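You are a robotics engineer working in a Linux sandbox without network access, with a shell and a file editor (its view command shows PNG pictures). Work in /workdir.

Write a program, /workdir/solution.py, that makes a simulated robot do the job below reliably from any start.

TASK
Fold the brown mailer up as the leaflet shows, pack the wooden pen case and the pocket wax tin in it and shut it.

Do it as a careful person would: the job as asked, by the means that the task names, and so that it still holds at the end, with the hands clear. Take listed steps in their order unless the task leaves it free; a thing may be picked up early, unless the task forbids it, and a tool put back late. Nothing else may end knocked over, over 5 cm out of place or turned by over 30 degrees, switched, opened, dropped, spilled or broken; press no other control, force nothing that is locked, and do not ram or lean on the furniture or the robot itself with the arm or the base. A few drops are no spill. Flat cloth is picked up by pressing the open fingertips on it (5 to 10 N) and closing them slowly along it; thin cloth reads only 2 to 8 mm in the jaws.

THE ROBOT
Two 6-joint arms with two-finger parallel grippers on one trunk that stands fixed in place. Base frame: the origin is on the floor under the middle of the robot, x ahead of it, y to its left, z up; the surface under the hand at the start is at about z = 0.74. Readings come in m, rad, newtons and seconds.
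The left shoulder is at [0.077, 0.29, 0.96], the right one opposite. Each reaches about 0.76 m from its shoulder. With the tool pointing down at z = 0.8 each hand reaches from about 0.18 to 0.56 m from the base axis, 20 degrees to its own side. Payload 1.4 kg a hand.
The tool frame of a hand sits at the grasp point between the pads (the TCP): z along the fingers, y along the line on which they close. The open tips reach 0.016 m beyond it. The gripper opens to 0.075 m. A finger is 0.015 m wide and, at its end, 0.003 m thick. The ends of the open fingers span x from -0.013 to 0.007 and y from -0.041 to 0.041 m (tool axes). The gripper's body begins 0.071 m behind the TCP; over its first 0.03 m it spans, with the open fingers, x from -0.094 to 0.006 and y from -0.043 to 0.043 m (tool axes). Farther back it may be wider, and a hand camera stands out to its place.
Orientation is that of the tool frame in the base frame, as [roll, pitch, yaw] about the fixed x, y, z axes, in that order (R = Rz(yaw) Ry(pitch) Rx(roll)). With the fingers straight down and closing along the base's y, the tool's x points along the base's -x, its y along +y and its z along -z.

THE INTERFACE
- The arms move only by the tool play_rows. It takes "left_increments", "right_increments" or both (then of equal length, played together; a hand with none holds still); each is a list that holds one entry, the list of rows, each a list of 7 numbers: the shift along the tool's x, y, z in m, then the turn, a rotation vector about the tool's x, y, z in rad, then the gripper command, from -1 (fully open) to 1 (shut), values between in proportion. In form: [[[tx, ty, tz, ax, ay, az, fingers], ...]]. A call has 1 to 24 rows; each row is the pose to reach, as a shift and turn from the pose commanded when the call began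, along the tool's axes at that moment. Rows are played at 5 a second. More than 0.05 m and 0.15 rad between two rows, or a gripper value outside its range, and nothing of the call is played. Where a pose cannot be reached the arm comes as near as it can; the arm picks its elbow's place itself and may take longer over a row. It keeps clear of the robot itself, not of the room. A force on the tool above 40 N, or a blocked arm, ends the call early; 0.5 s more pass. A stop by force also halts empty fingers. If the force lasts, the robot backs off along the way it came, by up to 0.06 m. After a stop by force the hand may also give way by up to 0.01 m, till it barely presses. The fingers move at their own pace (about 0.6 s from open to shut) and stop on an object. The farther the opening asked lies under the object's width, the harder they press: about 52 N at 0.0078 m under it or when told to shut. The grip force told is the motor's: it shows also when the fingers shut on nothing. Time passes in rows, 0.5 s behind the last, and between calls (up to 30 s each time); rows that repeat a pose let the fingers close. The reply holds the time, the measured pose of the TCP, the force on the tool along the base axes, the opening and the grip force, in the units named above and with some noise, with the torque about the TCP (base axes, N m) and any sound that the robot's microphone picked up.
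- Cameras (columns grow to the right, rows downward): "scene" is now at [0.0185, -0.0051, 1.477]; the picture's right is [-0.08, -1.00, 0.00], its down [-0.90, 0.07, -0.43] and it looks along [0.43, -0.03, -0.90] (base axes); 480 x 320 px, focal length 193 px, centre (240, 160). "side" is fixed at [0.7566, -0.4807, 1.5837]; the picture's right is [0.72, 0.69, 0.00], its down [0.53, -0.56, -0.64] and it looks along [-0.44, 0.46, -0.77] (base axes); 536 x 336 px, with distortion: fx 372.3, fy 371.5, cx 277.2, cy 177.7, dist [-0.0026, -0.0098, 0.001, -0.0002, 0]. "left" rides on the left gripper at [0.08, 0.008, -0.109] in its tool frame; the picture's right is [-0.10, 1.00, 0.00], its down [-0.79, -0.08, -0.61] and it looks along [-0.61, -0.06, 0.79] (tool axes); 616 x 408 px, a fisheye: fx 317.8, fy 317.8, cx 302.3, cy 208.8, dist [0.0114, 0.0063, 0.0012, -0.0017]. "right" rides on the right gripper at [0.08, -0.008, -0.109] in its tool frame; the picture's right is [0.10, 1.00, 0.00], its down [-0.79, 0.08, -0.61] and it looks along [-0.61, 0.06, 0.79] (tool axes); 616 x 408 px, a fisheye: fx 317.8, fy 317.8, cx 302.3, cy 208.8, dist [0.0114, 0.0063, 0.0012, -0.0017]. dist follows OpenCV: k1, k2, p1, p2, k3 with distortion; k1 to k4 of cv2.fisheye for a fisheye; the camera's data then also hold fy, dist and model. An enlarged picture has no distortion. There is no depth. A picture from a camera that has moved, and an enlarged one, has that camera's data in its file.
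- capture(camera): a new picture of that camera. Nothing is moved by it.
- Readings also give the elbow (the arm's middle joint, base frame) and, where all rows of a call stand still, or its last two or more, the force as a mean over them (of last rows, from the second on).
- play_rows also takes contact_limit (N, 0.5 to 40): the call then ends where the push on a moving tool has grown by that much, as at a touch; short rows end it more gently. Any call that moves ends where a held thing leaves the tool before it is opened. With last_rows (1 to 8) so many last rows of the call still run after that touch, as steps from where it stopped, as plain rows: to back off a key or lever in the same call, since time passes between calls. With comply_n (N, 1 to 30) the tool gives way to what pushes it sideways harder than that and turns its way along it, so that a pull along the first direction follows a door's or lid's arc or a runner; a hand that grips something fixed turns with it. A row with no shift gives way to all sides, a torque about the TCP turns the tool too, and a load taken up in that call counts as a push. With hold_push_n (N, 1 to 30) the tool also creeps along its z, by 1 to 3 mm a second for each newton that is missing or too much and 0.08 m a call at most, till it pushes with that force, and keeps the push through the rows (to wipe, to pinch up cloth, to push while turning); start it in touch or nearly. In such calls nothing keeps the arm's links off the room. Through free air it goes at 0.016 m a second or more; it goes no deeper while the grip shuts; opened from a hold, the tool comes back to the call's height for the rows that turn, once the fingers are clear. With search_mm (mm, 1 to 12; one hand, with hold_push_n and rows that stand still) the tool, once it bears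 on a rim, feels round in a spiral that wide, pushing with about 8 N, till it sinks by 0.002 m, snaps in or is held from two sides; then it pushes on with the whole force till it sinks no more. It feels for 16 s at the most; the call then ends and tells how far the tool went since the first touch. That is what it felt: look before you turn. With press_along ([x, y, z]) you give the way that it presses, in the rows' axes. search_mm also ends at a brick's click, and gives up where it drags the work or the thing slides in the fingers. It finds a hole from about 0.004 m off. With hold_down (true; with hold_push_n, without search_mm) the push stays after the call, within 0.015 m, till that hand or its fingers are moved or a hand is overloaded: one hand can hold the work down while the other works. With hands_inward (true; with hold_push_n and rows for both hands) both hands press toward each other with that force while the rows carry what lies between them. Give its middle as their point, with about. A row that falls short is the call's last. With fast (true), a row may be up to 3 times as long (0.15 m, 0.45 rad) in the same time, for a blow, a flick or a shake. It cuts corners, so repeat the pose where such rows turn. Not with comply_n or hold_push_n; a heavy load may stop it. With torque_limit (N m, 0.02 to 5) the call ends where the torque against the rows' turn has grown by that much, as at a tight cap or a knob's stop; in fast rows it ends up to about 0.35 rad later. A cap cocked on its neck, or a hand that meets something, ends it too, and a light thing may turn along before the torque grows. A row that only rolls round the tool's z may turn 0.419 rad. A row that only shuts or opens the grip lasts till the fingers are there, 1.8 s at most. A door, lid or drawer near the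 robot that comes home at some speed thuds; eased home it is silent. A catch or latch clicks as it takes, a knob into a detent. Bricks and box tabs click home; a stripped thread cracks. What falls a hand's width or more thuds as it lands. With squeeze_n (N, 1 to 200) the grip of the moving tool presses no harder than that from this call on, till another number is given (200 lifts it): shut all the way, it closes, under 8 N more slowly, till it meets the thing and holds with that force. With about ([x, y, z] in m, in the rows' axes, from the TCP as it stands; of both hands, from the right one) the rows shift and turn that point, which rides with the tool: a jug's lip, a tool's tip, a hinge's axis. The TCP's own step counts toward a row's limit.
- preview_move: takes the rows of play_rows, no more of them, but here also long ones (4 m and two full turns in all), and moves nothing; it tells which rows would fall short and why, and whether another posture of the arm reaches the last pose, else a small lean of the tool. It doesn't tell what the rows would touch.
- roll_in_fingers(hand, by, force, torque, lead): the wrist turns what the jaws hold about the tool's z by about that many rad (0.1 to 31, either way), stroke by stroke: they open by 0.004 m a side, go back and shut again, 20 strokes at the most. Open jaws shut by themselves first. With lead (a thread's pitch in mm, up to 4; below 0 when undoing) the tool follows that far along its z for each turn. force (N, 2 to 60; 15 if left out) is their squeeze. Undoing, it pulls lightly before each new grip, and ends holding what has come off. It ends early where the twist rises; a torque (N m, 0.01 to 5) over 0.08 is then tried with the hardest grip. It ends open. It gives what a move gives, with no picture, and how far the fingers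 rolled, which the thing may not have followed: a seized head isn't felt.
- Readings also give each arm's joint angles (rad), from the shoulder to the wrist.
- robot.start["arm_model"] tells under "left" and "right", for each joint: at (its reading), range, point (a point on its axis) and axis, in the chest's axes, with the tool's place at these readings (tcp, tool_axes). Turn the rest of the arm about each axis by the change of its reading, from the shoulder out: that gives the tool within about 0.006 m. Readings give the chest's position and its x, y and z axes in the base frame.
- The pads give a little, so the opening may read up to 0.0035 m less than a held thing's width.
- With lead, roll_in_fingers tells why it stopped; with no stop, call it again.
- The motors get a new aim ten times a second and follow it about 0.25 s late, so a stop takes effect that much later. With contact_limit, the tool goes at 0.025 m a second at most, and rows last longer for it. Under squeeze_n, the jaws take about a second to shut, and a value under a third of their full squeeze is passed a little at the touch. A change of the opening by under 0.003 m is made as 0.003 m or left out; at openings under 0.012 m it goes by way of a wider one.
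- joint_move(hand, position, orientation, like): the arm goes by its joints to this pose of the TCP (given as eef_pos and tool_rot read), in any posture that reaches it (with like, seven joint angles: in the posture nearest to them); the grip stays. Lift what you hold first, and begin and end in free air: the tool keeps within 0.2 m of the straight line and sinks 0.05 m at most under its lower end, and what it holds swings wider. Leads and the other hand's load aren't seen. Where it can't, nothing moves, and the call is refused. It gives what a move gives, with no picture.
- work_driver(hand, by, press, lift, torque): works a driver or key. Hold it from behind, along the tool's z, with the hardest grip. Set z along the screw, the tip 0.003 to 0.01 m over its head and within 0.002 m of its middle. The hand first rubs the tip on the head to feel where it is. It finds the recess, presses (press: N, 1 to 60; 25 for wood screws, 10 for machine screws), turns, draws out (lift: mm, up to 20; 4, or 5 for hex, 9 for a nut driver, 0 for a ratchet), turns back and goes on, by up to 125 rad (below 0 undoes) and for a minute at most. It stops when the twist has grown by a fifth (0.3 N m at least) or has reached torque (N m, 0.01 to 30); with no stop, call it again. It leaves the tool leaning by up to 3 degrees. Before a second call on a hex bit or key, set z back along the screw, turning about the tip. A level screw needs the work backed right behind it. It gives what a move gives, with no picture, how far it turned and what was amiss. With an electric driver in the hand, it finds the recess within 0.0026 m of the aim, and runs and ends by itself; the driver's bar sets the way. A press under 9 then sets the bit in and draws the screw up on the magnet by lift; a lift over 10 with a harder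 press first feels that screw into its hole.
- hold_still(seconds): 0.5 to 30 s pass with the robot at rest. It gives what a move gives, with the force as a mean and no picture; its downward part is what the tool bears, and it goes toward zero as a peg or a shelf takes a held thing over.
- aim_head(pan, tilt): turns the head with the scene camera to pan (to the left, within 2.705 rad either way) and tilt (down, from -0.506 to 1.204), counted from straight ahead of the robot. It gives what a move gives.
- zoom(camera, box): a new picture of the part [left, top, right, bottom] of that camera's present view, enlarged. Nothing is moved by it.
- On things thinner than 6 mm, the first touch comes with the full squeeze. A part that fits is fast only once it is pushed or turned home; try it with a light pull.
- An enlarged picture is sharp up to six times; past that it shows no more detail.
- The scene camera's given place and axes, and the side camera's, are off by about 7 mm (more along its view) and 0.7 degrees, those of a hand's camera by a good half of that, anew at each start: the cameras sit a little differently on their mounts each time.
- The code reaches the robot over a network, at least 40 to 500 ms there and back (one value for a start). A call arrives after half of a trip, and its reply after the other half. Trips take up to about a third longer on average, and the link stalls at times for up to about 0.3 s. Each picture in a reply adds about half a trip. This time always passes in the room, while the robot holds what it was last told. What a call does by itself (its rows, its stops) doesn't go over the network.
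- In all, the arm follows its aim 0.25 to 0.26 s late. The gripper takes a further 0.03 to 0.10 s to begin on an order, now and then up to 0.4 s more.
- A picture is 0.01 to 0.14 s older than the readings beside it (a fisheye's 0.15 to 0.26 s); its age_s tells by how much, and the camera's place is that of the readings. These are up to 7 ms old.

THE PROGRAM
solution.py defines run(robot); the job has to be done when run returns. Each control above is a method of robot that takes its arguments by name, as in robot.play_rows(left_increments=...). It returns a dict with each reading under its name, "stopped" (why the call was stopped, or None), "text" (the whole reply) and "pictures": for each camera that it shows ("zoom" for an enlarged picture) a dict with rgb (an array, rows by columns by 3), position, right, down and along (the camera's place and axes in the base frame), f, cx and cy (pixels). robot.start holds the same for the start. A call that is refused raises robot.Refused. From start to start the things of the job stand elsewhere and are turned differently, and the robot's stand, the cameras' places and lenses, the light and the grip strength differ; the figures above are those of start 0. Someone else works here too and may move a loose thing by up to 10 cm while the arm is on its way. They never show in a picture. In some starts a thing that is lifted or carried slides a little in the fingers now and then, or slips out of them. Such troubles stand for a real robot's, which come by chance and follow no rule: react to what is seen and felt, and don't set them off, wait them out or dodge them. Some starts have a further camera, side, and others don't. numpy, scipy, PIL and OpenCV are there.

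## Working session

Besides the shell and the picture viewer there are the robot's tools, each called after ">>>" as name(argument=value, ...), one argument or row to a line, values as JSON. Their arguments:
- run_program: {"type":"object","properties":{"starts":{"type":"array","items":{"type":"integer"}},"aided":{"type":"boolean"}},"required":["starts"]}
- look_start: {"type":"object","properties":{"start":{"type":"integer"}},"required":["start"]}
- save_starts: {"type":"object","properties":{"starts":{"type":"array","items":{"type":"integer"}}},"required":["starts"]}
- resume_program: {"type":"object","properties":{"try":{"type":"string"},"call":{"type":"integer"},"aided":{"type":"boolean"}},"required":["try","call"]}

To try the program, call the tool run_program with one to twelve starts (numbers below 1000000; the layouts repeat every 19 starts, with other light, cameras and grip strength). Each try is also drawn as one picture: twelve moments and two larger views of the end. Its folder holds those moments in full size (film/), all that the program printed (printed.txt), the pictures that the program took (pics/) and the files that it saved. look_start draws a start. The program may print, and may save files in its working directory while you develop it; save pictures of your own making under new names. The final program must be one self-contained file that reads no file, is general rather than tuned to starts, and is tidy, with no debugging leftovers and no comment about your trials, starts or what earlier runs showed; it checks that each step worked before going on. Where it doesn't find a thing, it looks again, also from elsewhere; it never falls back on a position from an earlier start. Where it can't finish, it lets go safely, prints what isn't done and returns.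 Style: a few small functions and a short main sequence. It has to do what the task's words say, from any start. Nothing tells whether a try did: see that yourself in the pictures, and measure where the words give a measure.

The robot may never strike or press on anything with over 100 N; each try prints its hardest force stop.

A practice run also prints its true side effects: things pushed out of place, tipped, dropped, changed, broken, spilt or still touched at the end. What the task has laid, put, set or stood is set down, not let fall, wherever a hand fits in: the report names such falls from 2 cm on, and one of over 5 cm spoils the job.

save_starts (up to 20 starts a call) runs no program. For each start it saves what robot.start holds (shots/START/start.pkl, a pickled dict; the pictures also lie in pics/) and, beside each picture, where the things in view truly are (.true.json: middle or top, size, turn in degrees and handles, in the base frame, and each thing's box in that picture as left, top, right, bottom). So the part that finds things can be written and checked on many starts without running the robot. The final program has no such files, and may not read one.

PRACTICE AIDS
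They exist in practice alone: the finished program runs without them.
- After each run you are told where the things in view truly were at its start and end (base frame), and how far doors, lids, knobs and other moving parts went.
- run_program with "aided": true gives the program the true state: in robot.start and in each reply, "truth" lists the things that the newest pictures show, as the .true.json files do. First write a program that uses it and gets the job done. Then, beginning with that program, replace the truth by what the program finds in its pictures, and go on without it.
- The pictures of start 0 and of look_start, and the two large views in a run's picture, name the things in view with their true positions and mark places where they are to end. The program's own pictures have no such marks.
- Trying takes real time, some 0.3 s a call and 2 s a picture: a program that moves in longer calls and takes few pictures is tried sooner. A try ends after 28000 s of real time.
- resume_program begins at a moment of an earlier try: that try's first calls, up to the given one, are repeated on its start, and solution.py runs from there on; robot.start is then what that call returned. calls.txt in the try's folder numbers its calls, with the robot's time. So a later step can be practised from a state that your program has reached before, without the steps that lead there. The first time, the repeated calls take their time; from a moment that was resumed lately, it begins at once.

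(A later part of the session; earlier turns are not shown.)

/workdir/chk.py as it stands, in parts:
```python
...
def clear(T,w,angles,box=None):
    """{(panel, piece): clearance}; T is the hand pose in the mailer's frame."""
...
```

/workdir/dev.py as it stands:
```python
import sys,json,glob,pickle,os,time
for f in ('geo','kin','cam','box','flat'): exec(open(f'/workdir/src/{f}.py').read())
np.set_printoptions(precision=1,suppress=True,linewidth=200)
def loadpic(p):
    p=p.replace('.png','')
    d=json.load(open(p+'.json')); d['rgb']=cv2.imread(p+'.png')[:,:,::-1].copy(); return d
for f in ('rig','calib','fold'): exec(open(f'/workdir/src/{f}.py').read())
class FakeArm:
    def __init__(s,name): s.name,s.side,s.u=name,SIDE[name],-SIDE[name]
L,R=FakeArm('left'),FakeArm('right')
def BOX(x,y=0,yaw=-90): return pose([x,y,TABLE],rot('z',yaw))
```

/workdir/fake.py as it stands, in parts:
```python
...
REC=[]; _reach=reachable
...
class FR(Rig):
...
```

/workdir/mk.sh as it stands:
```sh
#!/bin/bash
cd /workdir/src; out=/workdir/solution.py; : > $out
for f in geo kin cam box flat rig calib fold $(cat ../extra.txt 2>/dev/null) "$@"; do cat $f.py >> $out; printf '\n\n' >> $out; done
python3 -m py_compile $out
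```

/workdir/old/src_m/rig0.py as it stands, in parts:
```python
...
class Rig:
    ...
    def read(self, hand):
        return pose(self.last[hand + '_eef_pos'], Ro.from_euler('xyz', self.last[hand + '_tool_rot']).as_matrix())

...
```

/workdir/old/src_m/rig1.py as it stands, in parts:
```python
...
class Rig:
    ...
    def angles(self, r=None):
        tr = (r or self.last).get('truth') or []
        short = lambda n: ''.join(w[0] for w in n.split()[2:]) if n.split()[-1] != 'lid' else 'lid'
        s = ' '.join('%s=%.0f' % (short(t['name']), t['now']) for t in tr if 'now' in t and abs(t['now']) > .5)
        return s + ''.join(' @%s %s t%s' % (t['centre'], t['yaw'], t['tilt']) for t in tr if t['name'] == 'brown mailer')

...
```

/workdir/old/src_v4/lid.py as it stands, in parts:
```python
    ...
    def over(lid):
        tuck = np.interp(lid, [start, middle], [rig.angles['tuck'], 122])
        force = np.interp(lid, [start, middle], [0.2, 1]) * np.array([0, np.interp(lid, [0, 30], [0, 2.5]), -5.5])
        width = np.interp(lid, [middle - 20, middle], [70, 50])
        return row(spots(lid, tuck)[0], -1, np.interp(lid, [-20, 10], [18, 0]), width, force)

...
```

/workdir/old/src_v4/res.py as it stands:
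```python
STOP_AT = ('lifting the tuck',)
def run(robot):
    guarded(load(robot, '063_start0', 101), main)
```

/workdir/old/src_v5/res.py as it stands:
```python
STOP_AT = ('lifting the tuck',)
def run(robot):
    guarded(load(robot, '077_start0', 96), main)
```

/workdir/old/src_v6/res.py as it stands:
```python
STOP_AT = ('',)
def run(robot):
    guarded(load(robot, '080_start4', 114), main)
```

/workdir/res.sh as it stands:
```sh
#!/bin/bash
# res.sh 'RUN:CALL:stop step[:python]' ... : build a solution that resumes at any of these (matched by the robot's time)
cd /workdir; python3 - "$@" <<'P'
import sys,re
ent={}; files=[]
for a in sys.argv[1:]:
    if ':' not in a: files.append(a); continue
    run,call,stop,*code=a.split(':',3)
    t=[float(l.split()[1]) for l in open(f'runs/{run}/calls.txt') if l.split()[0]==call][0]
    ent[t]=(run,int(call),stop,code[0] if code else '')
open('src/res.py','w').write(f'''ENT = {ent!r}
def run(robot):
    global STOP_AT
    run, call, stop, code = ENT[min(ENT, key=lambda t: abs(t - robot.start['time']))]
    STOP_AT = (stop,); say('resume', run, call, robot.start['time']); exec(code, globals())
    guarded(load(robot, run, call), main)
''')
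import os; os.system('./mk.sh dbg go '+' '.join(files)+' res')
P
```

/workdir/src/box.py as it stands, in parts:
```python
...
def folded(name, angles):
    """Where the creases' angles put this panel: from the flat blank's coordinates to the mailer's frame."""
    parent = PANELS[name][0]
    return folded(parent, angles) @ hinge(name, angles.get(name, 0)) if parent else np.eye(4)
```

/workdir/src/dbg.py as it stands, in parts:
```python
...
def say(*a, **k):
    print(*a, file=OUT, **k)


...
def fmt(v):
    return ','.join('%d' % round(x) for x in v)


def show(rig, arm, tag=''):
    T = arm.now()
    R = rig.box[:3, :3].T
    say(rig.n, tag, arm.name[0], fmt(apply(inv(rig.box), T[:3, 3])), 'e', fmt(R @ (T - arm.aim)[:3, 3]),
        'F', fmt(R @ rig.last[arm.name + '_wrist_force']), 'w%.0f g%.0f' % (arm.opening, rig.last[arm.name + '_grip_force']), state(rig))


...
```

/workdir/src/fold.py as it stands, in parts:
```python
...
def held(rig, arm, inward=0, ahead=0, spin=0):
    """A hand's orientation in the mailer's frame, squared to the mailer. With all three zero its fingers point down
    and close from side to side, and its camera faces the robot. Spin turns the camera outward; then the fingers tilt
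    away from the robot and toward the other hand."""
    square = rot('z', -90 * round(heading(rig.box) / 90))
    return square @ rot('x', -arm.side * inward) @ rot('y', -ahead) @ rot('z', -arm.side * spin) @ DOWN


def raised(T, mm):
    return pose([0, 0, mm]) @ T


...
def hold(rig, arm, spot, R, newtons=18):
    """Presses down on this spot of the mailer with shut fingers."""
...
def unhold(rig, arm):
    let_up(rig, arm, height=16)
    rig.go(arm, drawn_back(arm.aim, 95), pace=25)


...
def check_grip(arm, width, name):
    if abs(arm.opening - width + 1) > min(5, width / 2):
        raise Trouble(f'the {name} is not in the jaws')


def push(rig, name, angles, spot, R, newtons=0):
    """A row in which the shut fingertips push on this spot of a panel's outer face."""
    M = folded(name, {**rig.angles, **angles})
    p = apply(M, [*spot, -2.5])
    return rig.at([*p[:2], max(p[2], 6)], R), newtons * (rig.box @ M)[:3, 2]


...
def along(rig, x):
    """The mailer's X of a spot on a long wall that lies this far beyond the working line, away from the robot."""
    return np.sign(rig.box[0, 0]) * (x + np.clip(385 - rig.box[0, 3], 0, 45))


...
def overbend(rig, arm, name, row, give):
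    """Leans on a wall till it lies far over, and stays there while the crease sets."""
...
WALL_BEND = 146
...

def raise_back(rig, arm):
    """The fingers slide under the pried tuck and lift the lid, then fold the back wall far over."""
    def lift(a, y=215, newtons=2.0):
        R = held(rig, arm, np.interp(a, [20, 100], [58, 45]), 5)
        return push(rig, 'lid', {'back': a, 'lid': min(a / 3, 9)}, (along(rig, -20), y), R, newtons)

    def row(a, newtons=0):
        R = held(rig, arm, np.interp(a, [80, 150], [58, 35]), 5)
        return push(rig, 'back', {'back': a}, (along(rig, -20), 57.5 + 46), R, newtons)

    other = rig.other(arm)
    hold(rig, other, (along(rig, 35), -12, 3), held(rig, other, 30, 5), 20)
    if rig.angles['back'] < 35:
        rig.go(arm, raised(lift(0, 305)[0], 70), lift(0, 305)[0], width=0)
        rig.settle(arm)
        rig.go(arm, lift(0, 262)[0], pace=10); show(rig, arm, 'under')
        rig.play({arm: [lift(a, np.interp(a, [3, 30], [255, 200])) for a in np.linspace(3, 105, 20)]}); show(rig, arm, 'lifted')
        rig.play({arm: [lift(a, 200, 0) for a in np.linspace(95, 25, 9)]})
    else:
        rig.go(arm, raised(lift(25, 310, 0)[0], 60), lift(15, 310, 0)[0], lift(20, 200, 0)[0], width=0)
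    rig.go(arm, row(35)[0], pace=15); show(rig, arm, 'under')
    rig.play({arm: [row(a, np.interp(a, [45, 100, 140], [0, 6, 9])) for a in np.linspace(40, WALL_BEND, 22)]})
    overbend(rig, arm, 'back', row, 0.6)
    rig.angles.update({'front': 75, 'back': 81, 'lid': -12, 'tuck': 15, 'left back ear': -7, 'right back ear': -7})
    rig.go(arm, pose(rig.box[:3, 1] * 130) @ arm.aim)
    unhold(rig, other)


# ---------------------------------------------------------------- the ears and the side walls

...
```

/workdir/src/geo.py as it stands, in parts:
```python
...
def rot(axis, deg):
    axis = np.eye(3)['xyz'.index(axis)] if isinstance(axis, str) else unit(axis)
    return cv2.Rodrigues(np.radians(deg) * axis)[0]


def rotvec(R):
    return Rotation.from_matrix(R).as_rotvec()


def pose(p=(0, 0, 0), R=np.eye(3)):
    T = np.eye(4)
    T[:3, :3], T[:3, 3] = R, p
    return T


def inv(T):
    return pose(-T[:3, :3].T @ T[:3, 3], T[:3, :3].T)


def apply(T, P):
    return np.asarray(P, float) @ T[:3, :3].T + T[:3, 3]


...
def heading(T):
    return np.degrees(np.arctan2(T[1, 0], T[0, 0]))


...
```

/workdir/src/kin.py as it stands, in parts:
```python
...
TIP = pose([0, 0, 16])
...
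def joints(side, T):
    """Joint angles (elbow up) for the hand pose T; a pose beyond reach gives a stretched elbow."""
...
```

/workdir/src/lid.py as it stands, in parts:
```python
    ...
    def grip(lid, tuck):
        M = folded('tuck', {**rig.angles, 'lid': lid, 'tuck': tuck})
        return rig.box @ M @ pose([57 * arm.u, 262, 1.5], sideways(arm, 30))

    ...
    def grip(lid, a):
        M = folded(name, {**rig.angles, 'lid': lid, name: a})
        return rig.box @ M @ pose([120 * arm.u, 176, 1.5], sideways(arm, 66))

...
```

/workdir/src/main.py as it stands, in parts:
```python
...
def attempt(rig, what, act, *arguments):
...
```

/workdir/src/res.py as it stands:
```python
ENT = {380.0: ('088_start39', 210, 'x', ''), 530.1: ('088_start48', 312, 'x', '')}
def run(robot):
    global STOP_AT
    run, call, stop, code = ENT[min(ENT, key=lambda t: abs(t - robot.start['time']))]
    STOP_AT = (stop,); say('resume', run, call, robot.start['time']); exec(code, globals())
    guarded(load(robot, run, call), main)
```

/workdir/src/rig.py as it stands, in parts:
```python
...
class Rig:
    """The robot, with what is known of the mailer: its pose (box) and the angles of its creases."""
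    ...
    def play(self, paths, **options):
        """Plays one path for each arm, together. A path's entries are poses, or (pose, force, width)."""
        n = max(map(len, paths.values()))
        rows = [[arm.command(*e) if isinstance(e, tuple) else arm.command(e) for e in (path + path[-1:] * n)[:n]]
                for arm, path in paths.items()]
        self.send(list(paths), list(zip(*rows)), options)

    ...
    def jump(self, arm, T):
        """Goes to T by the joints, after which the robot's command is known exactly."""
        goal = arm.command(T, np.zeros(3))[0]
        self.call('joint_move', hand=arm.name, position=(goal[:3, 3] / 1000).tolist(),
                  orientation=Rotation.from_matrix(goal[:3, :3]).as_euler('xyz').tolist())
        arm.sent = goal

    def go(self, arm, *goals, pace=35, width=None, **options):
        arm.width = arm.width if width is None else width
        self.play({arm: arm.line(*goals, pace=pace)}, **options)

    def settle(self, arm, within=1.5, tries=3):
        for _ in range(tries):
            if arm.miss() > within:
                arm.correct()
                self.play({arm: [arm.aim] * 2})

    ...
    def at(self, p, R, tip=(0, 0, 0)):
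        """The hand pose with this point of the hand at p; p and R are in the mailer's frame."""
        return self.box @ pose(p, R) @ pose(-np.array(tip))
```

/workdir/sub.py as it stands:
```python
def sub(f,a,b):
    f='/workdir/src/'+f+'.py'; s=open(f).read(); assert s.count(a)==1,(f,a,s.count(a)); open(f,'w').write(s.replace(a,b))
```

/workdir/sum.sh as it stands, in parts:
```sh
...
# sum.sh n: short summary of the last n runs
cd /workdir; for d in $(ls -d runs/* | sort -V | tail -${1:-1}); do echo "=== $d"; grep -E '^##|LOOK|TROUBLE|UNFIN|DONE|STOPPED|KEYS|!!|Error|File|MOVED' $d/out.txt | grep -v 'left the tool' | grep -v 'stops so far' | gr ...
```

```bash
cd /workdir && for d in $(ls -d runs/* | sort -V | tail -2); do echo $d; grep -v '^  \|Trace' $d/out.txt | cut -c1-130; done
```

```text
runs/089_start39
resume 088_start39 210 380.0
217 hold l -38,-16,0 e 2,-4,-2 F 1,-1,24 w0 g42 front=72 box-1,+1,+0
220 under r 22,262,5 e 2,0,-1 F -4,4,-4 w0 g42  box-1,+1,+0
221 k0 r 16,242,36 e -4,0,6 F -3,4,-4 w0 g42 back=5 lid=4 tuck=36 box-1,+1,+0
222 k2 r 15,215,69 e -5,4,7 F -3,7,-1 w0 g42 back=15 lid=14 tuck=32 box-1,+0,+0
224 k4 r 15,178,95 e -5,1,15 F -4,6,2 w0 g42 back=1 lid=58 box-1,+0,+0
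225 k6 r 15,159,113 e -5,0,12 F 0,4,-2 w0 g42 back=8 lid=60 box-1,+0,+0
227 k8 r 17,138,125 e -3,-1,7 F 0,3,-4 w0 g42 back=13 lid=67 box-1,+0,+0
228 k10 r 21,116,134 e 1,0,3 F 1,2,-4 w0 g42 back=14 lid=75 box-1,+0,+0
230 k12 r 24,90,142 e 4,-1,2 F 0,2,-3 w0 g42 lid=84 box-1,+0,+0
231 k14 r 24,64,146 e 4,-1,2 F 5,4,1 w0 g42 back=12 lid=93 box-1,+0,+0
232 k16 r 25,36,145 e 5,-2,2 F 6,3,1 w0 g42 lid=101 tuck=34 box-1,+0,+0
233 k18 r 24,11,137 e 4,-1,0 F 5,4,1 w0 g42 back=11 lid=109 box-1,+0,+0
<run_path>.Unfinished: probe

rfe=-12 lfe=-12 front=72 back=11 lid=109 tuck=35 box-1,+0,+0
STATE end call 233
runs/090_start48
resume 088_start48 312 530.1
320 hold r 42,-20,1 e 2,-8,-2 F -1,0,25 w0 g40 front=71 box-1,+0,+0
325 under l -19,264,2 e 1,2,-4 F 3,3,-3 w0 g40 tuck=18 box-1,+0,+0
326 k0 l -14,242,36 e 6,1,5 F 4,5,-2 w0 g41 back=8 lid=7 tuck=22 box-1,+0,+0
327 k2 l -17,214,70 e 3,4,7 F 3,9,-1 w0 g40 back=16 lid=14 tuck=19 box-1,+0,+0
329 k4 l -18,175,85 e 2,-2,5 F 4,4,-4 w0 g40 back=30 lid=12 box-1,+0,+0
330 k6 l -21,159,101 e -1,-1,0 F 0,2,-4 w0 g41 back=40 box-1,+0,+0
332 k8 l -23,138,120 e -3,-2,2 F -1,1,-4 w0 g40 back=51 lid=11 box-1,+0,+0
333 k10 l -23,115,132 e -3,-1,1 F 0,2,-4 w0 g40 back=61 box-1,+0,+0
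335 k12 l -25,90,140 e -5,-1,1 F 0,1,-4 w0 g41 back=72 box-1,+0,+0
336 k14 l -25,64,145 e -5,-1,1 F -6,4,-1 w0 g40 back=83 lid=9 box-1,+0,+0
337 k16 l -24,36,142 e -4,-2,0 F -5,3,0 w0 g41 back=94 box-1,+0,+0
338 k18 l -24,9,135 e -4,-3,-1 F -5,3,1 w0 g41 back=105 box-1,+0,+0
<run_path>.Unfinished: probe

rfe=-13 front=71 back=105 lfe~-13 lid=8 tuck=18 box-1,+0,+0
STATE end call 338
```

```bash
cd /workdir && cp -r src old/src_v7 && python3 - <<'E'
from sub import sub
s=open('src/fold.py').read()
a=s.index('def raise_back(rig, arm):'); b=s.index('# ---------------------------------------------------------------- the ears')
new='''def lift_lid(rig, arm):
    """Pinches the pried tuck and draws it up, keeping the lid taut so that only the back wall's crease gives."""
    def row(back, lid, tuck, y=258, newtons=0):
        M = folded('tuck', {'back': back, 'lid': lid, 'tuck': tuck})
        p = apply(M, [along(rig, -20), y, 1.5])
        R = held(rig, arm, np.clip(90 - back - lid - tuck, 0, 58), 5)
        return rig.at([*p[:2], max(p[2], 24)], R), newtons * rig.box[:3, :3] @ (rot('x', back) @ [0, 1, 0])

    now = [rig.angles[name] for name in ('back', 'lid', 'tuck')]
    rig.go(arm, raised(row(*now, 312)[0], 60), row(*now, 312)[0], width=46)
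    rig.settle(arm)
    rig.go(arm, row(*now, 280)[0], row(*now)[0], pace=10); show(rig, arm, 'under')
    rig.grip(arm, 0, 30); show(rig, arm, 'pinched')
    check_grip(arm, 3, 'tuck')
    rig.play({arm: [row(*np.add(now, u * np.subtract([now[0] + 8, 3, 20], now)), newtons=5 * u) for u in np.linspace(0, 1, 6)]}); show(rig, arm, 'taut')
    sweep = np.linspace(now[0] + 10, 100, 19)
    for part in (sweep[:3], sweep[3:6], sweep[6:]):
        rig.play({arm: [row(a, 4, np.interp(a, [10, 30], [18, 0]), newtons=np.interp(a, [40, 80], [5, 1])) for a in part]}); show(rig, arm, 'lifted')
    rig.play({arm: [row(a, 0, 8) for a in np.linspace(92, 50, 7)]}); show(rig, arm, 'back')
    rig.grip(arm, 46)
    rig.go(arm, row(50, 0, 8, 312)[0], pace=20); show(rig, arm, 'free')
    rig.angles.update(back=50, lid=0, tuck=12)


def raise_back(rig, arm):
    """Lifts the lid; then the fingers go in under it and fold the back wall far over."""
    def row(a, newtons=0, r=46):
        R = held(rig, arm, np.interp(a, [80, 150], [58, 35]), 5)
        return push(rig, 'back', {'back': a}, (along(rig, -20), 57.5 + r), R, newtons)

    other = rig.other(arm)
    hold(rig, other, (along(rig, 35), -12, 3), held(rig, other, 30, 5), 20)
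    if rig.angles['back'] < 35:
        lift_lid(rig, arm)
    rig.go(arm, row(40, r=270)[0], row(18, r=250)[0], row(22, r=140)[0], width=0)
    rig.go(arm, row(35)[0], pace=15); show(rig, arm, 'under')
    rig.play({arm: [row(a, np.interp(a, [45, 100, 140], [0, 6, 9])) for a in np.linspace(40, WALL_BEND, 22)]})
    overbend(rig, arm, 'back', row, 0.6)
    rig.angles.update({'front': 75, 'back': 81, 'lid': -12, 'tuck': 15, 'left back ear': -7, 'right back ear': -7})
    rig.go(arm, pose(rig.box[:3, 1] * 130) @ arm.aim)
    unhold(rig, other)


'''
open('src/fold.py','w').write(s[:a]+new+s[b:])
E
cat > src/e17.py <<'E'
def main(rig):
    rig.finished = getattr(rig, 'finished', set())
    back = rig.left if abs(heading(rig.box)) < 90 else rig.right
    attempt(rig, 'back', raise_back, back)
E
./res.sh '088_start39:210:x' '088_start39:252:x' '088_start48:312:x' e17 && echo ok
```

```text
ok
```

>>> resume_program(
  try="runs/088_start39",
  call=210,
  aided=true,
)

```text
start 39: the program ran to its end; ended at 469 s after 36 calls; force stops 0; side effects: none; picture: runs/091_start39/film.png
truly, at the start (base frame, m): brown mailer middle [0.46, -0.001, 0.741], turned -90.0 degrees; wooden pen case middle [0.541, -0.45, 0.749], turned -139.0 degrees; brown mailer inside top [0.464, -0.001, 0.743], turned -90.0 degrees; pocket wax tin middle [0.59, 0.239, 0.749], turned 50.0 degrees; brown mailer right front ear middle [0.374, -0.125, 0.741], turned to -0.0 degrees (shut 90.0, open 0.0); brown mailer right inner wall middle [0.46, -0.2, 0.741], turned to 0.0 degrees (shut 90.0, open 0.0); brown mailer right wall top middle [0.46, -0.167, 0.741], turned to 0.0 degrees (shut 90.0, open 0.0); brown mailer right outer wall middle [0.46, -0.133, 0.741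], turned to -0.0 degrees (shut 90.0, open 0.0); brown mailer front wall middle [0.372, -0.002, 0.741], turned to 0.0 degrees (shut 90.0, open 0.0); brown mailer right back ear middle [0.547, -0.124, 0.741], turned to 0.0 degrees (shut 90.0, open 0.0); brown mailer back wall middle [0.548, -0.001, 0.741], turned to -0.0 degrees (shut 90.0, open 0.0); brown mailer left inner wall middle [0.46, 0.197, 0.741], turned to 0.0 degrees (shut 90.0, open 0.0); brown mailer right lid wing middle [0.635, -0.113, 0.741], turned to 0.0 degrees (shut 90.0, open 0.0); brown mailer left front ear middle [0.373, 0.121, 0.741], turned to -0.0 degrees (shut 90.0, open 0.0); brown mailer left wall top middle [0.46, 0.164, 0.741], turned to 0.0 degrees (shut 90.0, open 0.0); brown mailer left outer wall middle [0.46, 0.13, 0.741], turned to -0.0 degrees (shut 90.0, open 0.0)
truly, at the end (base frame, m): brown mailer middle [0.381, 0.069, 0.741], turned -176.0 degrees; wooden pen case middle [0.541, -0.45, 0.749], turned -139.0 degrees; brown mailer inside top [0.381, 0.065, 0.743], turned -176.0 degrees; pocket wax tin middle [0.402, 0.446, 0.749], turned 4.0 degrees; brown mailer right front ear middle [0.254, 0.132, 0.768], turned to -11.5 degrees (shut 90.0, open 0.0); brown mailer front wall middle [0.376, 0.135, 0.77], turned to 73.0 degrees (shut 90.0, open 0.0); brown mailer tuck flap middle [0.388, -0.043, 0.932], turned to 8.5 degrees (shut 90.0, open 0.0); brown mailer right lid wing middle [0.275, -0.024, 0.855], turned to 0.1 degrees (shut 90.0, open 0.0); brown mailer left front ear middle [0.498, 0.148, 0.768], turned to -11.5 degrees (shut 90.0, open 0.0); brown mailer right outer wall middle [0.249, 0.06, 0.741], turned to -0.0 degrees (shut 90.0, open 0.0); brown mailer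 right wall top middle [0.216, 0.058, 0.741], turned to -0.1 degrees (shut 90.0, open 0.0); brown mailer right inner wall middle [0.182, 0.056, 0.741], turned to 0.1 degrees (shut 90.0, open 0.0); brown mailer lid middle [0.386, -0.017, 0.854], turned to -13.7 degrees (shut 90.0, open 0.0)
truly, parts that move: brown mailer right front ear turns from 90 (shut) to 0 (open) degrees: -0 at the start, -11.5 to -0 on the way, -11.5 at the end; brown mailer right inner wall turns from 90 (shut) to 0 (open) degrees: 0 at the start, 0 to 0.1 on the way, 0.1 at the end; brown mailer right wall top turns from 90 (shut) to 0 (open) degrees: 0 at the start, -0.1 to 0 on the way, -0.1 at the end; brown mailer right outer wall turns from 90 (shut) to 0 (open) degrees: -0 at the start, -0 to 0.1 on the way, -0 at the end; brown mailer front wall turns from 90 (shut) to 0 (open) degrees: 0 at the start, 0 to 85.7 on the way, 73 at the end; brown mailer right back ear turns from 90 (shut) to 0 (open) degrees: 0 at the start, -25.5 to 0.1 on the way, -10.6 at the end; brown mailer back wall turns from 90 (shut) to 0 (open) degrees: -0 at the start, -0 to 145.6 on the way, 82.4 at the end; brown mailer left inner wall turns from 90 (shut) to 0 (open) degrees: 0 at the start, 0 to 0 on the way, -0 at the end
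```

>>> resume_program(
  try="runs/088_start39",
  call=252,
  aided=true,
)

```text
start 39: the program ran to its end; ended at 577 s after 36 calls; force stops 0; side effects: none; picture: runs/092_start39/film.png
truly, at the start (base frame, m): brown mailer middle [0.46, -0.001, 0.741], turned -90.0 degrees; wooden pen case middle [0.541, -0.45, 0.749], turned -139.0 degrees; brown mailer inside top [0.464, -0.001, 0.743], turned -90.0 degrees; pocket wax tin middle [0.59, 0.239, 0.749], turned 50.0 degrees; brown mailer right front ear middle [0.374, -0.125, 0.741], turned to -0.0 degrees (shut 90.0, open 0.0); brown mailer right inner wall middle [0.46, -0.2, 0.741], turned to 0.0 degrees (shut 90.0, open 0.0); brown mailer right wall top middle [0.46, -0.167, 0.741], turned to 0.0 degrees (shut 90.0, open 0.0); brown mailer right outer wall middle [0.46, -0.133, 0.741], turned to -0.0 degrees (shut 90.0, open 0.0); brown mailer front wall middle [0.372, -0.002, 0.741], turned to 0.0 degrees (shut 90.0, open 0.0); brown mailer right back ear middle [0.547, -0.124, 0.741], turned to 0.0 degrees (shut 90.0, open 0.0); brown mailer back wall middle [0.548, -0.001, 0.741], turned to -0.0 degrees (shut 90.0, open 0.0); brown mailer left inner wall middle [0.46, 0.197, 0.741], turned to 0.0 degrees (shut 90.0, open 0.0); brown mailer right lid wing middle [0.635, -0.113, 0.741], turned to 0.0 degrees (shut 90.0, open 0.0); brown mailer left front ear middle [0.373, 0.121, 0.741], turned to -0.0 degrees (shut 90.0, open 0.0); brown mailer left wall top middle [0.46, 0.164, 0.741], turned to 0.0 degrees (shut 90.0, open 0.0); brown mailer left outer wall middle [0.46, 0.13, 0.741], turned to -0.0 degrees (shut 90.0, open 0.0)
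truly, at the end (base frame, m): brown mailer middle [0.377, 0.029, 0.741], turned -178.0 degrees; wooden pen case middle [0.541, -0.45, 0.749], turned -139.0 degrees; brown mailer inside top [0.377, 0.025, 0.743], turned -178.0 degrees; pocket wax tin middle [0.402, 0.446, 0.749], turned 4.0 degrees; brown mailer right front ear middle [0.253, 0.097, 0.767], turned to -11.4 degrees (shut 90.0, open 0.0); brown mailer right lid wing middle [0.267, -0.04, 0.859], turned to 0.1 degrees (shut 90.0, open 0.0); brown mailer tuck flap middle [0.379, -0.041, 0.941], turned to 7.7 degrees (shut 90.0, open 0.0); brown mailer front wall middle [0.375, 0.096, 0.77], turned to 70.6 degrees (shut 90.0, open 0.0); brown mailer lid middle [0.379, -0.037, 0.858], turned to -3.3 degrees (shut 90.0, open 0.0); brown mailer right back ear middle [0.258, -0.042, 0.77], turned to -19.5 degrees (shut 90.0, open 0.0); brown mailer left front ear middle [0.497, 0.104, 0.767], turned to -11.4 degrees (shut 90.0, open 0.0); brown mailer back wall middle [0.379, -0.03, 0.772], turned to 87.7 degrees (shut 90.0, open 0.0)
truly, parts that move: brown mailer right front ear turns from 90 (shut) to 0 (open) degrees: -0 at the start, -11.5 to -0 on the way, -11.4 at the end; brown mailer right inner wall turns from 90 (shut) to 0 (open) degrees: 0 at the start, 0 to 0.1 on the way, 0.1 at the end; brown mailer right wall top turns from 90 (shut) to 0 (open) degrees: 0 at the start, -0.1 to 0 on the way, -0.1 at the end; brown mailer right outer wall turns from 90 (shut) to 0 (open) degrees: -0 at the start, -0.2 to 0.1 on the way, -0.2 at the end; brown mailer front wall turns from 90 (shut) to 0 (open) degrees: 0 at the start, 0 to 85.7 on the way, 70.6 at the end; brown mailer right back ear turns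 from 90 (shut) to 0 (open) degrees: 0 at the start, -38.1 to 0.1 on the way, -19.5 at the end; brown mailer back wall turns from 90 (shut) to 0 (open) degrees: -0 at the start, -0.3 to 149.5 on the way, 87.7 at the end; brown mailer left inner wall turns from 90 (shut) to 0 (open) degrees: 0 at the start, 0 to 0 on the way, -0 at the end
```

```bash
cd /workdir && for d in $(ls -d runs/* | sort -V | tail -2); do echo $d; grep -v '^  \|Trace' $d/out.txt | cut -c1-130; done
```

```text
runs/091_start39
resume 088_start39 210 380.0
## back call 210 t=380
217 hold l -41,-15,0 e -1,-3,-2 F 2,1,24 w0 g42 front=74 box-1,+1,+0
219 under r 19,252,25 e -1,0,1 F -2,2,1 w46 g0  box-1,+1,+0
220 pinched r 18,252,25 e -2,-1,1 F -3,3,0 w2 g29 lid=2 box-1,+1,+0
221 taut r 17,254,42 e -3,2,-4 F -4,-6,-5 w2 g29 back=7 tuck=23 box-1,+1,+0
222 lifted r 18,243,77 e -2,3,-6 F -5,-1,-7 w2 g29 back=16 lid=7 tuck=11 box-1,+1,+0
223 lifted r 18,222,117 e -2,6,-7 F -6,-2,-6 w2 g29 back=30 tuck=4 box-1,+1,+0
224 lifted r 15,29,201 e -5,16,4 F 6,9,-2 w2 g29 back=95 tuck=-12 box-1,+1,+0
225 back r 16,188,154 e -4,5,-3 F -6,1,0 w2 g29 back=48 lid=2 tuck=10 box-1,+1,+0
226 !! right hand out of reach, approached as far as the arm can: row 1 (row 1: the arm can't take that pose from this posture; sh
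227 free r 21,209,204 e 1,-3,1 F 0,-1,-2 w46 g0 back=40 tuck=8 box-1,+1,+0
229 under r 23,104,21 e 3,6,-4 F 4,2,3 w0 g44 back=46 box-1,+1,+0
231 bend 9 131 r 24,33,29 e 4,12,-1 F 4,11,11 w0 g44 back=134 lid=-11 lw=-7 box-1,+1,+0
232 bend 26 141 r 26,30,24 e 6,8,-6 F 0,15,24 w0 g44 back=141 lbe=-12 rbe=-12 lid=-24 box-1,+1,+0
233 bend 26 142 r 26,29,23 e 6,8,-7 F -1,14,24 w0 g44 back=143 lbe=-18 rbe=-18 lid=-27 lw=-8 box-1,+1,+0
234 bend 26 144 r 26,29,23 e 6,7,-8 F -2,13,24 w0 g44 lbe=-21 rbe=-21 lid=-29 box-1,+1,+0
235 bend 26 144 r 26,28,22 e 6,7,-8 F -1,14,23 w0 g43 back=145 lbe=-23 rbe=-23 box-1,+1,+0
236 bend 26 145 r 26,28,22 e 6,7,-9 F -1,14,22 w0 g44 lbe=-25 rbe=-25 lid=-31 box-1,+1,+0
238 dwell r 25,28,25 e 5,7,-6 F 1,9,10 w0 g44 lbe=-23 rbe=-23 lid=-29 box-1,+1,+0
239 out r 27,93,32 e 7,6,-5 F -1,-1,3 w0 g44 back=82 lbe=-11 rbe=-11 lid=-14 lw=-1 box-1,+1,+0
246 LOOK front75 back82 lid-11 tuck8 q90  
rfe=-12 lfe=-12 front=73 back~82 lbe~-11 rbe~-11 lid=-14 tuck=8 box-1,+0,+0
STATE end call 246
runs/092_start39
resume 088_start39 252 487.3
## back call 252 t=487
260 hold l -41,-17,1 e -2,-5,-1 F 2,0,25 w0 g41 tuck~69 box-0,+0,+0
265 under r 19,222,71 e -1,0,-1 F 0,-1,2 w46 g0  box-0,+0,+0
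266 pinched r 18,224,69 e -2,2,-3 F 0,1,3 w2 g28  box-0,+0,+0
267 taut r 18,254,43 e -2,3,-2 F 3,-6,0 w2 g29 back=2 lid=11 tuck=20 box-0,+1,+0
268 lifted r 18,240,82 e -2,0,-1 F -5,-1,-5 w2 g29 back=8 lid=21 tuck=3 box-0,+1,+0
269 lifted r 16,217,119 e -4,1,-5 F -6,-2,-6 w2 g29 back=17 lid=29 tuck=-6 box-0,+2,+0
270 lifted r 17,31,192 e -3,18,-5 F 5,10,-5 w2 g29 back=71 lid=43 tuck=-20 box-1,+2,+1
271 back r 15,188,152 e -5,5,-5 F -1,-1,1 w2 g29 back=32 lid=24 tuck=3 box-1,+2,+1
273 free r 22,211,205 e 2,-1,2 F 1,-2,-2 w46 g0 back=30 tuck=7 box-1,+2,+1
275 under r 23,101,22 e 3,3,-3 F -1,3,2 w0 g44 back=33 lid=26 box-1,+2,+1
277 bend 9 135 r 24,30,29 e 4,8,-2 F 4,9,11 w0 g44 back=139 lbe=-9 rbe=-9 lid=-21 lw=-4 box-1,+2,+1
278 bend 26 146 r 25,27,22 e 5,5,-8 F -1,12,23 w0 g44 back=148 lbe=-29 rbe=-29 lid=-35 lw=-5 box-1,+2,+1
280 dwell r 24,26,24 e 4,4,-7 F 1,6,8 w0 g44 lbe=-38 rbe=-38 lid=-37 box-1,+2,+1
281 out r 23,87,35 e 3,0,-2 F 0,-1,3 w0 g44 back=88 lbe=-20 rbe=-20 lid=-3 lw=-1 box-1,+2,+1
288 LOOK back84 lid3/-3 tuck4/8 q86  
rfe=-11 lfe=-11 front=71 back=88 lbe~-20 rbe=-20 lid=-3 tuck=8 box-1,+1,+0
STATE end call 288
```

```bash
cd /workdir && grep '!!' runs/091_start39/out.txt; cat fake.py | head -50
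```

```text
226 !! right hand out of reach, approached as far as the arm can: row 1 (row 1: the arm can't take that pose from this posture; short by 0.0 m and 0.052 rad)
"""Runs steps on a stand-in that follows every aim exactly; tells how far poses had to be leaned and the least margin."""
exec(open('/workdir/dev.py').read())
for f in ('pack','lid'): exec(open(f'/workdir/src/{f}.py').read())
show=say=lambda *a,**k:None
REC=[]; _reach=reachable
def reachable(side,T):
    U=_reach(side,T); REC.append((side,gap(T,U)[1],margin(side,U),U)); return U
class FA(Arm):
    def __init__(s,name):
        s.name,s.side,s.u=name,SIDE[name],-SIDE[name]; s.zero=np.zeros(6); s.width=75; s.lead,s.trim=np.zeros((2,6)); s.force,s.point=np.zeros((2,3)); s.aim=parked(s); s.q=joints(s.side,s.aim); s.opening=60
    def now(s): return s.aim
class FR(Rig):
    def __init__(s,box,**angles):
        s.left,s.right=s.arms=[FA(n) for n in SIDE]; s.box=box; s.angles=dict.fromkeys(PANELS,0.0); s.angles.update(angles); s.clicks=0; s.latched=set(e for e in SIDE if angles.get(e+' outer',0)>80); s.items={}
    def send(s,*a): s.clicks+=2
    def call(s,*a,**k): pass
check_grip=lambda *a:None
look_closely=lambda rig,arm,name,item:item
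look_in_hand=lambda rig,arm,name,grip:grip
def trial(f,box,angles,*args,items={}):
    r=FR(box,**angles); r.items=dict(items); REC.clear(); f(r,*[getattr(r,a) if a in SIDE else a for a in args]); return max(x[1] for x in REC),min(x[2] for x in REC),r
WALLS={'front':88,'back':84,'lid':-10,'tuck':17}
EARS={**WALLS,**{f'{e} {w} ear':88 for e in SIDE for w in ('front','back')}}
SIDES={**EARS,'back':89,**{f'{e} {w}':90 for e in SIDE for w in ('outer','top','inner')}}
TUCK={**SIDES,'lid':-20,'tuck':62}
WINGS={**TUCK,'lid':-24,'left wing':100,'right wing':100}
if __name__=='__main__':
    for tag,f,ang,args in [('ears',turn_ears,WALLS,('left',)),('rock',rock,EARS,('left',)),('side',fold_side,EARS,('left',)),('side2',fold_side,{**EARS,'left outer':90},('right',)),('tuck',crease_tuck,SIDES,('left',)),('wing',crease_wing,TUCK,('left',)),('shut',shut_lid,WINGS,('right',))]:
        out=[]
        for x in (360,375,390,405):
            w=[trial(f,BOX(x,y,-90+a),ang,*args)[:2] for y,a in ((-10,-5),(10,5),(-10,5),(10,-5))]
            out.append('x%d lean %2.0f m %.2f'%(x,max(v[0] for v in w),min(v[1] for v in w)))
        print(tag.ljust(6),' | '.join(out))
    for yaw in (0,180):
        for x in (345,395):
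            r=FR(BOX(x,70 if yaw else -70,yaw),**WALLS); r.goal=BOX(392)
            o=[]
            for k in range(4):
                carry(r); park(r); o.append('%s %d,%d,%d'%(REC[-1][0],*r.box[:2,3],heading(r.box)))
                if gap(r.box,r.goal)[1]<1: break
            print(yaw,x,o)
```

```bash
cd /workdir && cat > t20.py <<'E'
exec(open('/workdir/fake.py').read().split("if __name__")[0])
for yaw,arm in ((0,'left'),(180,'right')):
  for x in (345,395):
    for dy,da in ((0,0),(15,5),(-15,-5)):
        r=FR(BOX(x,(70+dy)*(1 if yaw else -1),yaw+da),front=75,tuck=18); REC.clear(); a=getattr(r,arm); lift_lid(r,a)
        w=sorted(REC,key=lambda e:e[2])[0]
        print(yaw,x,dy,'lean %.0f'%max(e[1] for e in REC),'m %.2f'%w[2],w[3][:3,3].round(),joints(w[0],w[3]).round(2))
print([ (int(e[3][2,3]),round(e[1]),round(e[2],2)) for e in REC][12:])
E
python3 t20.py
```

```text
0 345 0 lean 5 m 0.10 [365.   1. 941.] [0.7 0.7 0.9 1.4 1.6 0.7]
0 345 15 lean 7 m 0.10 [361. -37. 941.] [0.8 0.8 0.8 1.4 1.6 0.9]
0 345 -15 lean 4 m 0.12 [366. -44. 937.] [0.8 0.8 0.8 1.4 1.6 0.7]
0 395 0 lean 6 m 0.10 [375. -23. 941.] [0.8 0.8 0.8 1.4 1.6 0.8]
0 395 15 lean 8 m 0.11 [369. -16. 941.] [0.8 0.7 0.9 1.4 1.6 0.8]
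0 395 -15 lean 5 m 0.10 [381.  12. 942.] [0.7 0.7 0.9 1.4 1.6 0.6]
180 345 0 lean 5 m 0.10 [365.  -1. 941.] [0.7 0.7 0.9 1.4 1.6 0.7]
180 345 15 lean 7 m 0.10 [369.  39. 942.] [0.8 0.8 0.8 1.4 1.6 0.7]
180 345 -15 lean 3 m 0.10 [364.  40. 937.] [0.8 0.8 0.8 1.4 1.6 0.9]
180 395 0 lean 6 m 0.10 [375.  23. 941.] [0.8 0.8 0.8 1.4 1.6 0.8]
180 395 15 lean 8 m 0.10 [378.  53. 940.] [0.8 0.9 0.7 1.4 1.6 0.7]
180 395 -15 lean 5 m 0.11 [372.  26. 940.] [0.8 0.8 0.8 1.4 1.6 0.8]
[(826, 0, np.float64(0.54)), (796, 0, np.float64(0.54)), (780, 0, np.float64(0.54)), (771, 0, np.float64(0.54)), (766, 0, np.float64(0.54)), (766, 0, np.float64(0.54)), (765, 0, np.float64(0.53)), (764, 0, np.float64(0.53)), (764, 0, np.float64(0.52)), (764, 0, np.float64(0.52)), (764, 0, np.float64(0.52)), (764, 0, np.float64(0.52)), (764, 0, np.float64(0.52)), (764, 0, np.float64(0.52)), (764, 0, np.float64(0.52)), (764, 0, np.float64(0.52)), (771, 0, np.float64(0.52)), (778, 0, np.float64(0.52)), (785, 0, np.float64(0.52)), (793, 0, np.float64(0.52)), (808, 0, np.float64(0.53)), (822, 0, np.float64(0.54)), (836, 0, np.float64(0.55)), (850, 0, np.float64(0.57)), (864, 0, np.float64(0.66)), (877, 0, np.float64(0.76)), (889, 0, np.float64(0.87)), (901, 0, np.float64(0.91)), (911, 0, np.float64(0.83)), (919, 0, np.float64(0.74)), (927, 0, np.float64(0.64)), (932, 0, np.float64(0.54)), (937, 0, np.float64(0.42)), (940, 0, np.float64(0.29)), (941, 0, np.float64(0.13)), (941, 2, np.float64(0.12)), (940, 3, np.float64(0.11)), (936, 5, np.float64(0.14)), (941, 2, np.float64(0.12)), (941, 0, np.float64(0.13)), (938, 0, np.float64(0.28)), (932, 0, np.float64(0.46)), (923, 0, np.float64(0.61)), (911, 0, np.float64(0.75)), (897, 0, np.float64(0.87)), (897, 0, np.float64(0.87)), (912, 0, np.float64(0.79)), (927, 0,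 np.float64(0.72)), (936, 0, np.float64(0.67)), (940, 0, np.float64(0.65)), (943, 0, np.float64(0.64))]
```

```bash
cd /workdir && ls runs/091_start39 | head -20; sed -n '222,228p' runs/091_start39/calls.txt | cut -c1-300; grep -h "out of reach" runs/08[0-8]*/out.txt | sed -E 's/^[0-9]+ !! //; s/approached as far as the arm can//' | cut -c1-200 | sort | uniq -c | sort -rn | head -20
```

```text
calls.txt
film
film.png
log.pkl
out.txt
pics
printed.txt
solution.py
state_210.pkl
state_end.pkl
222 408.7 s play_rows
223 410.0 s play_rows
224 413.8 s play_rows
225 416.7 s play_rows
226 418.5 s play_rows
227 420.2 s play_rows
228 424.7 s play_rows
      7 TROUBLE a pose was out of reach
      3 left hand out of reach, : row 13 (row 13: the arm would meet the robot's body; short by 0.005 m and 0.0 rad)
      2 left hand out of reach, : row 15 (row 15: the arm would meet the other arm; short by 0.004 m and 0.07 rad)
      2 left hand out of reach, : row 1 (row 1: the arm would meet the robot's body; short by 0.014 m and 0.035 rad)
      2 left hand out of reach, : row 1 (row 1: the arm would meet the robot's body; short by 0.013 m and 0.035 rad)
      2 left hand out of reach, : row 1 (row 1: the arm would meet the robot's body; short by 0.008 m and 0.035 rad)
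      2 left hand out of reach, : row 1 (row 1: the arm would meet the robot's body; short by 0.007 m and 0.035 rad)
      2 left hand out of reach, : row 1 (row 1: the arm can't take that pose from this posture; short by 0.0 m and 0.07 rad)
      1 right hand out of reach, : row 7 (row 7: the arm would meet the other arm; short by 0.009 m and 0.0 rad)
      1 right hand out of reach, : row 6 (row 6: joint 6 at its end (1 is at the shoulder); short by 0.006 m and 0.017 rad)
      1 right hand out of reach, : row 5 (row 5: joint 4 at its end (1 is at the shoulder); short by 0.011 m and 0.017 rad)
      1 right hand out of reach, : row 22 (row 22: joint 4, 6 at its end (1 is at the shoulder); short by 0.003 m and 0.035 rad)
      1 right hand out of reach, : row 21 (row 21: the arm would meet the other arm; short by 0.004 m and 0.087 rad)
      1 right hand out of reach, : row 20 (row 20: the arm would meet the other arm; short by 0.004 m and 0.07 rad)
      1 right hand out of reach, : row 20 (row 20: joint 4 at its end (1 is at the shoulder); short by 0.005 m and 0.035 rad)
      1 right hand out of reach, : row 14 (row 14: the arm would meet the other arm; short by 0.004 m and 0.07 rad)
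      1 right hand out of reach, : row 14 (row 14: the arm would meet the other arm; short by 0.003 m and 0.07 rad)
      1 right hand out of reach, : row 1 (row 1: the arm would meet the other arm; short by 0.013 m and 0.017 rad)
      1 right hand out of reach, : row 1 (row 1: the arm can't take that pose from this posture; short by 0.0 m and 0.087 rad)
      1 left hand out of reach, : row 5 (row 5: joint 4, 6 at its end (1 is at the shoulder); short by 0.006 m and 0.0 rad)
```

```bash
cd /workdir && grep -B2 -A2 "row 1: the arm can't take that pose from this posture; short by 0.0 m" runs/0[789]*/out.txt | cut -c1-170 | head -70
```

```text
runs/077_start1/out.txt-379 wiggle l -101,-4,5 e -4,-4,-11 F -2,-4,22 w9 g15  box-1,+0,+0
runs/077_start1/out.txt-381 eased l -100,-1,7 e -3,-1,-9 F 0,-1,-6 w9 g14  box-1,+0,+0
runs/077_start1/out.txt:382 !! left hand out of reach, approached as far as the arm can: row 1 (row 1: the arm can't take that pose from this posture; short by 0.0 m and 
runs/077_start1/out.txt-TROUBLE a pose was out of reach
runs/077_start1/out.txt-391 LOOK  box-1,+0,+0
--
runs/077_start1/out.txt-561 folded l -57,116,149 e 0,2,6 F -1,0,6 w2 g23 back=86 lid=-42 tuck=119 box-2,+2,-1
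runs/077_start1/out.txt-563 back l -59,79,190 e -2,3,2 F -1,1,0 w2 g23 back=90 lid=-19 tuck=66 box-1,+3,-2
runs/077_start1/out.txt:568 !! right hand out of reach, approached as far as the arm can: row 1 (row 1: the arm can't take that pose from this posture; short by 0.0 m and
runs/077_start1/out.txt-TROUBLE a pose was out of reach
runs/077_start1/out.txt-575 LOOK  box-2,+3,-1
--
runs/077_start1/out.txt-596 pinched l -55,67,115 e -3,-1,2 F -2,-6,3 w7 g28 lid=-10 lw=172 box+0,+4,+1
runs/077_start1/out.txt-598 out l -102,67,118 e 0,0,1 F 4,-7,1 w62 g0 lid=-20 lw=101 box+0,+4,+1
runs/077_start1/out.txt:601 !! right hand out of reach, approached as far as the arm can: row 1 (row 1: the arm can't take that pose from this posture; short by 0.0 m and
runs/077_start1/out.txt-TROUBLE a pose was out of reach
runs/077_start1/out.txt-610 LOOK  box-1,+4,+1
--
runs/077_start10/out.txt-274 gripped r 25,-56,34 e -5,1,-1 F 1,-2,3 w2 g29 front=90 box-1,+2,+1
runs/077_start10/out.txt-277 carried r -8,-56,36 e -1,2,1 F 2,-7,3 w2 g29  box-9,+9,-23 tilt1
runs/077_start10/out.txt:278 !! right hand out of reach, approached as far as the arm can: row 1 (row 1: the arm can't take that pose from this posture; short by 0.0 m an
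runs/077_start10/out.txt-TROUBLE a pose was out of reach
runs/077_start10/out.txt-285 LOOK front~86 back~77 box-10,+9,-23
--
runs/077_start10/out.txt-393 wiggle l -101,-7,4 e -3,-7,-12 F -1,-7,22 w9 g35 li=108 lt=73 box-1,+0,+0
runs/077_start10/out.txt-395 eased l -100,-4,6 e -2,-4,-10 F -1,0,-5 w9 g35  box-1,+0,+0
runs/077_start10/out.txt:396 !! left hand out of reach, approached as far as the arm can: row 1 (row 1: the arm can't take that pose from this posture; short by 0.0 m and
runs/077_start10/out.txt-TROUBLE a pose was out of reach
runs/077_start10/out.txt-405 LOOK li=106 box-1,+0,+0
--
runs/083_start27/out.txt-## the right side wall call 400 t=749
runs/083_start27/out.txt-404 tipped r 68,-59,66 e 6,-1,1 F 0,3,7 w2 g60 ro=35 front=90 box+32,-2,-0 tilt35
runs/083_start27/out.txt:409 !! right hand out of reach, approached as far as the arm can: row 1 (row 1: the arm can't take that pose from this posture; short by 0.0 m an
runs/083_start27/out.txt-410 rocked r 42,-60,160 e 12,-2,2 F 0,-1,-1 w40 g0 ro=14 box-2,+1,+1
runs/083_start27/out.txt-414 LOOK ro7/14 rt12   
--
runs/083_start30/out.txt-428 STOPPED stopped in row 1 (right hand): the held thing left the tool; the commanded pose is now the measured one
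runs/083_start30/out.txt-431 pinched r 99,3,16 e 2,3,-5 F -4,4,0 w9 g32 ri=111 rt=69 box+1,-5,-2
runs/083_start30/out.txt:433 !! left hand out of reach, approached as far as the arm can: row 1 (row 1: the arm can't take that pose from this posture; short by 0.0 m and
runs/083_start30/out.txt-436 press r 100,-2,13 e 3,-2,-8 F 1,0,15 w9 g31 lt~87 box+2,-11,+1
runs/083_start30/out.txt-437 roll 4 r 101,-1,13 e 0,-1,-8 F 5,-2,13 w9 g33 ri=107 rt=73 box+2,-11,+1
--
runs/083_start34/out.txt-## the left side wall call 279 t=660
runs/083_start34/out.txt-283 tipped l -72,-60,64 e -10,-2,-1 F 0,2,6 w2 g58 lo=34 front=91 box-39,-3,+2 tilt34
runs/083_start34/out.txt:288 !! left hand out of reach, approached as far as the arm can: row 1 (row 1: the arm can't take that pose from this posture; short by 0.0 m and
runs/083_start34/out.txt-289 rocked l -36,-55,162 e -6,2,4 F 1,-1,-2 w40 g0 lo=14 front=86 back=66 box-2,+1,-0
runs/083_start34/out.txt-293 LOOK front85 lo11   
--
runs/088_start48/out.txt-522 STOPPED stopped in row 1 (right hand): the held thing left the tool; the commanded pose is now the measured one
runs/088_start48/out.txt-525 pinched r 99,1,16 e 2,1,0 F -3,5,0 w9 g38 ri=108 rt=72 box+2,-4,-1 tilt1
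runs/088_start48/out.txt:527 !! left hand out of reach, approached as far as the arm can: row 1 (row 1: the arm can't take that pose from this posture; short by 0.0 m and
runs/088_start48/out.txt-530 press r 100,-5,10 e 2,-5,-6 F 0,-1,17 w9 g38 lt~92 box+1,-13,+1
runs/088_start48/out.txt-531 roll 5 r 99,-6,10 e -2,-6,-11 F 5,-2,12 w9 g24 ri=106 rt=74 box+1,-13,+1
--
runs/091_start39/out.txt-224 lifted r 15,29,201 e -5,16,4 F 6,9,-2 w2 g29 back=95 tuck=-12 box-1,+1,+0
runs/091_start39/out.txt-225 back r 16,188,154 e -4,5,-3 F -6,1,0 w2 g29 back=48 lid=2 tuck=10 box-1,+1,+0
runs/091_start39/out.txt:226 !! right hand out of reach, approached as far as the arm can: row 1 (row 1: the arm can't take that pose from this posture; short by 0.0 m an
runs/091_start39/out.txt-227 free r 21,209,204 e 1,-3,1 F 0,-1,-2 w46 g0 back=40 tuck=8 box-1,+1,+0
runs/091_start39/out.txt-229 under r 23,104,21 e 3,6,-4 F 4,2,3 w0 g44 back=46 box-1,+1,+0
```

```bash
cd /workdir && cat > src/e17.py <<'E'
def dq(rig, arm, tag):
    say(tag, 'sent-read q', fmt(1000 * (joints(arm.side, arm.sent @ TIP) - joints(arm.side, arm.read))), 'lead', fmt(10 * arm.lead), 'E', fmt((inv(arm.sent @ TIP) @ arm.read)[:3, 3]), fmt(1000 * rotvec((inv(arm.sent @ TIP) @ arm.read)[:3, :3])))
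_c2 = Rig.call
def _tell(self, control, **kw):
    r = _c2(self, control, **kw)
    if control == 'play_rows' and self.n > 222:
        dq(self, self.right, self.n)
        if 'reach' in r['text']: say(r['text'][:900]); say(kw)
    return r
Rig.call = _tell
def main(rig):
    rig.finished = getattr(rig, 'finished', set())
    arm = rig.right; other = rig.left
    hold(rig, other, (along(rig, 35), -12, 3), held(rig, other, 30, 5), 20)
    lift_lid(rig, arm)
    T = arm.aim
    for d in ([0, -60, 0], [0, -60, -100], [0, -60, 0], [0, 0, 0]):
        rig.go(arm, pose(d) @ T)
    rig.jump(arm, pose([0, -60, 0]) @ T); say('jumped')
    for d in ([0, -60, -100], [0, -60, 0], [0, 0, 0]):
        rig.go(arm, pose(d) @ T)
E
./res.sh '088_start39:210:x' e17 && echo ok
```

```text
ok
```

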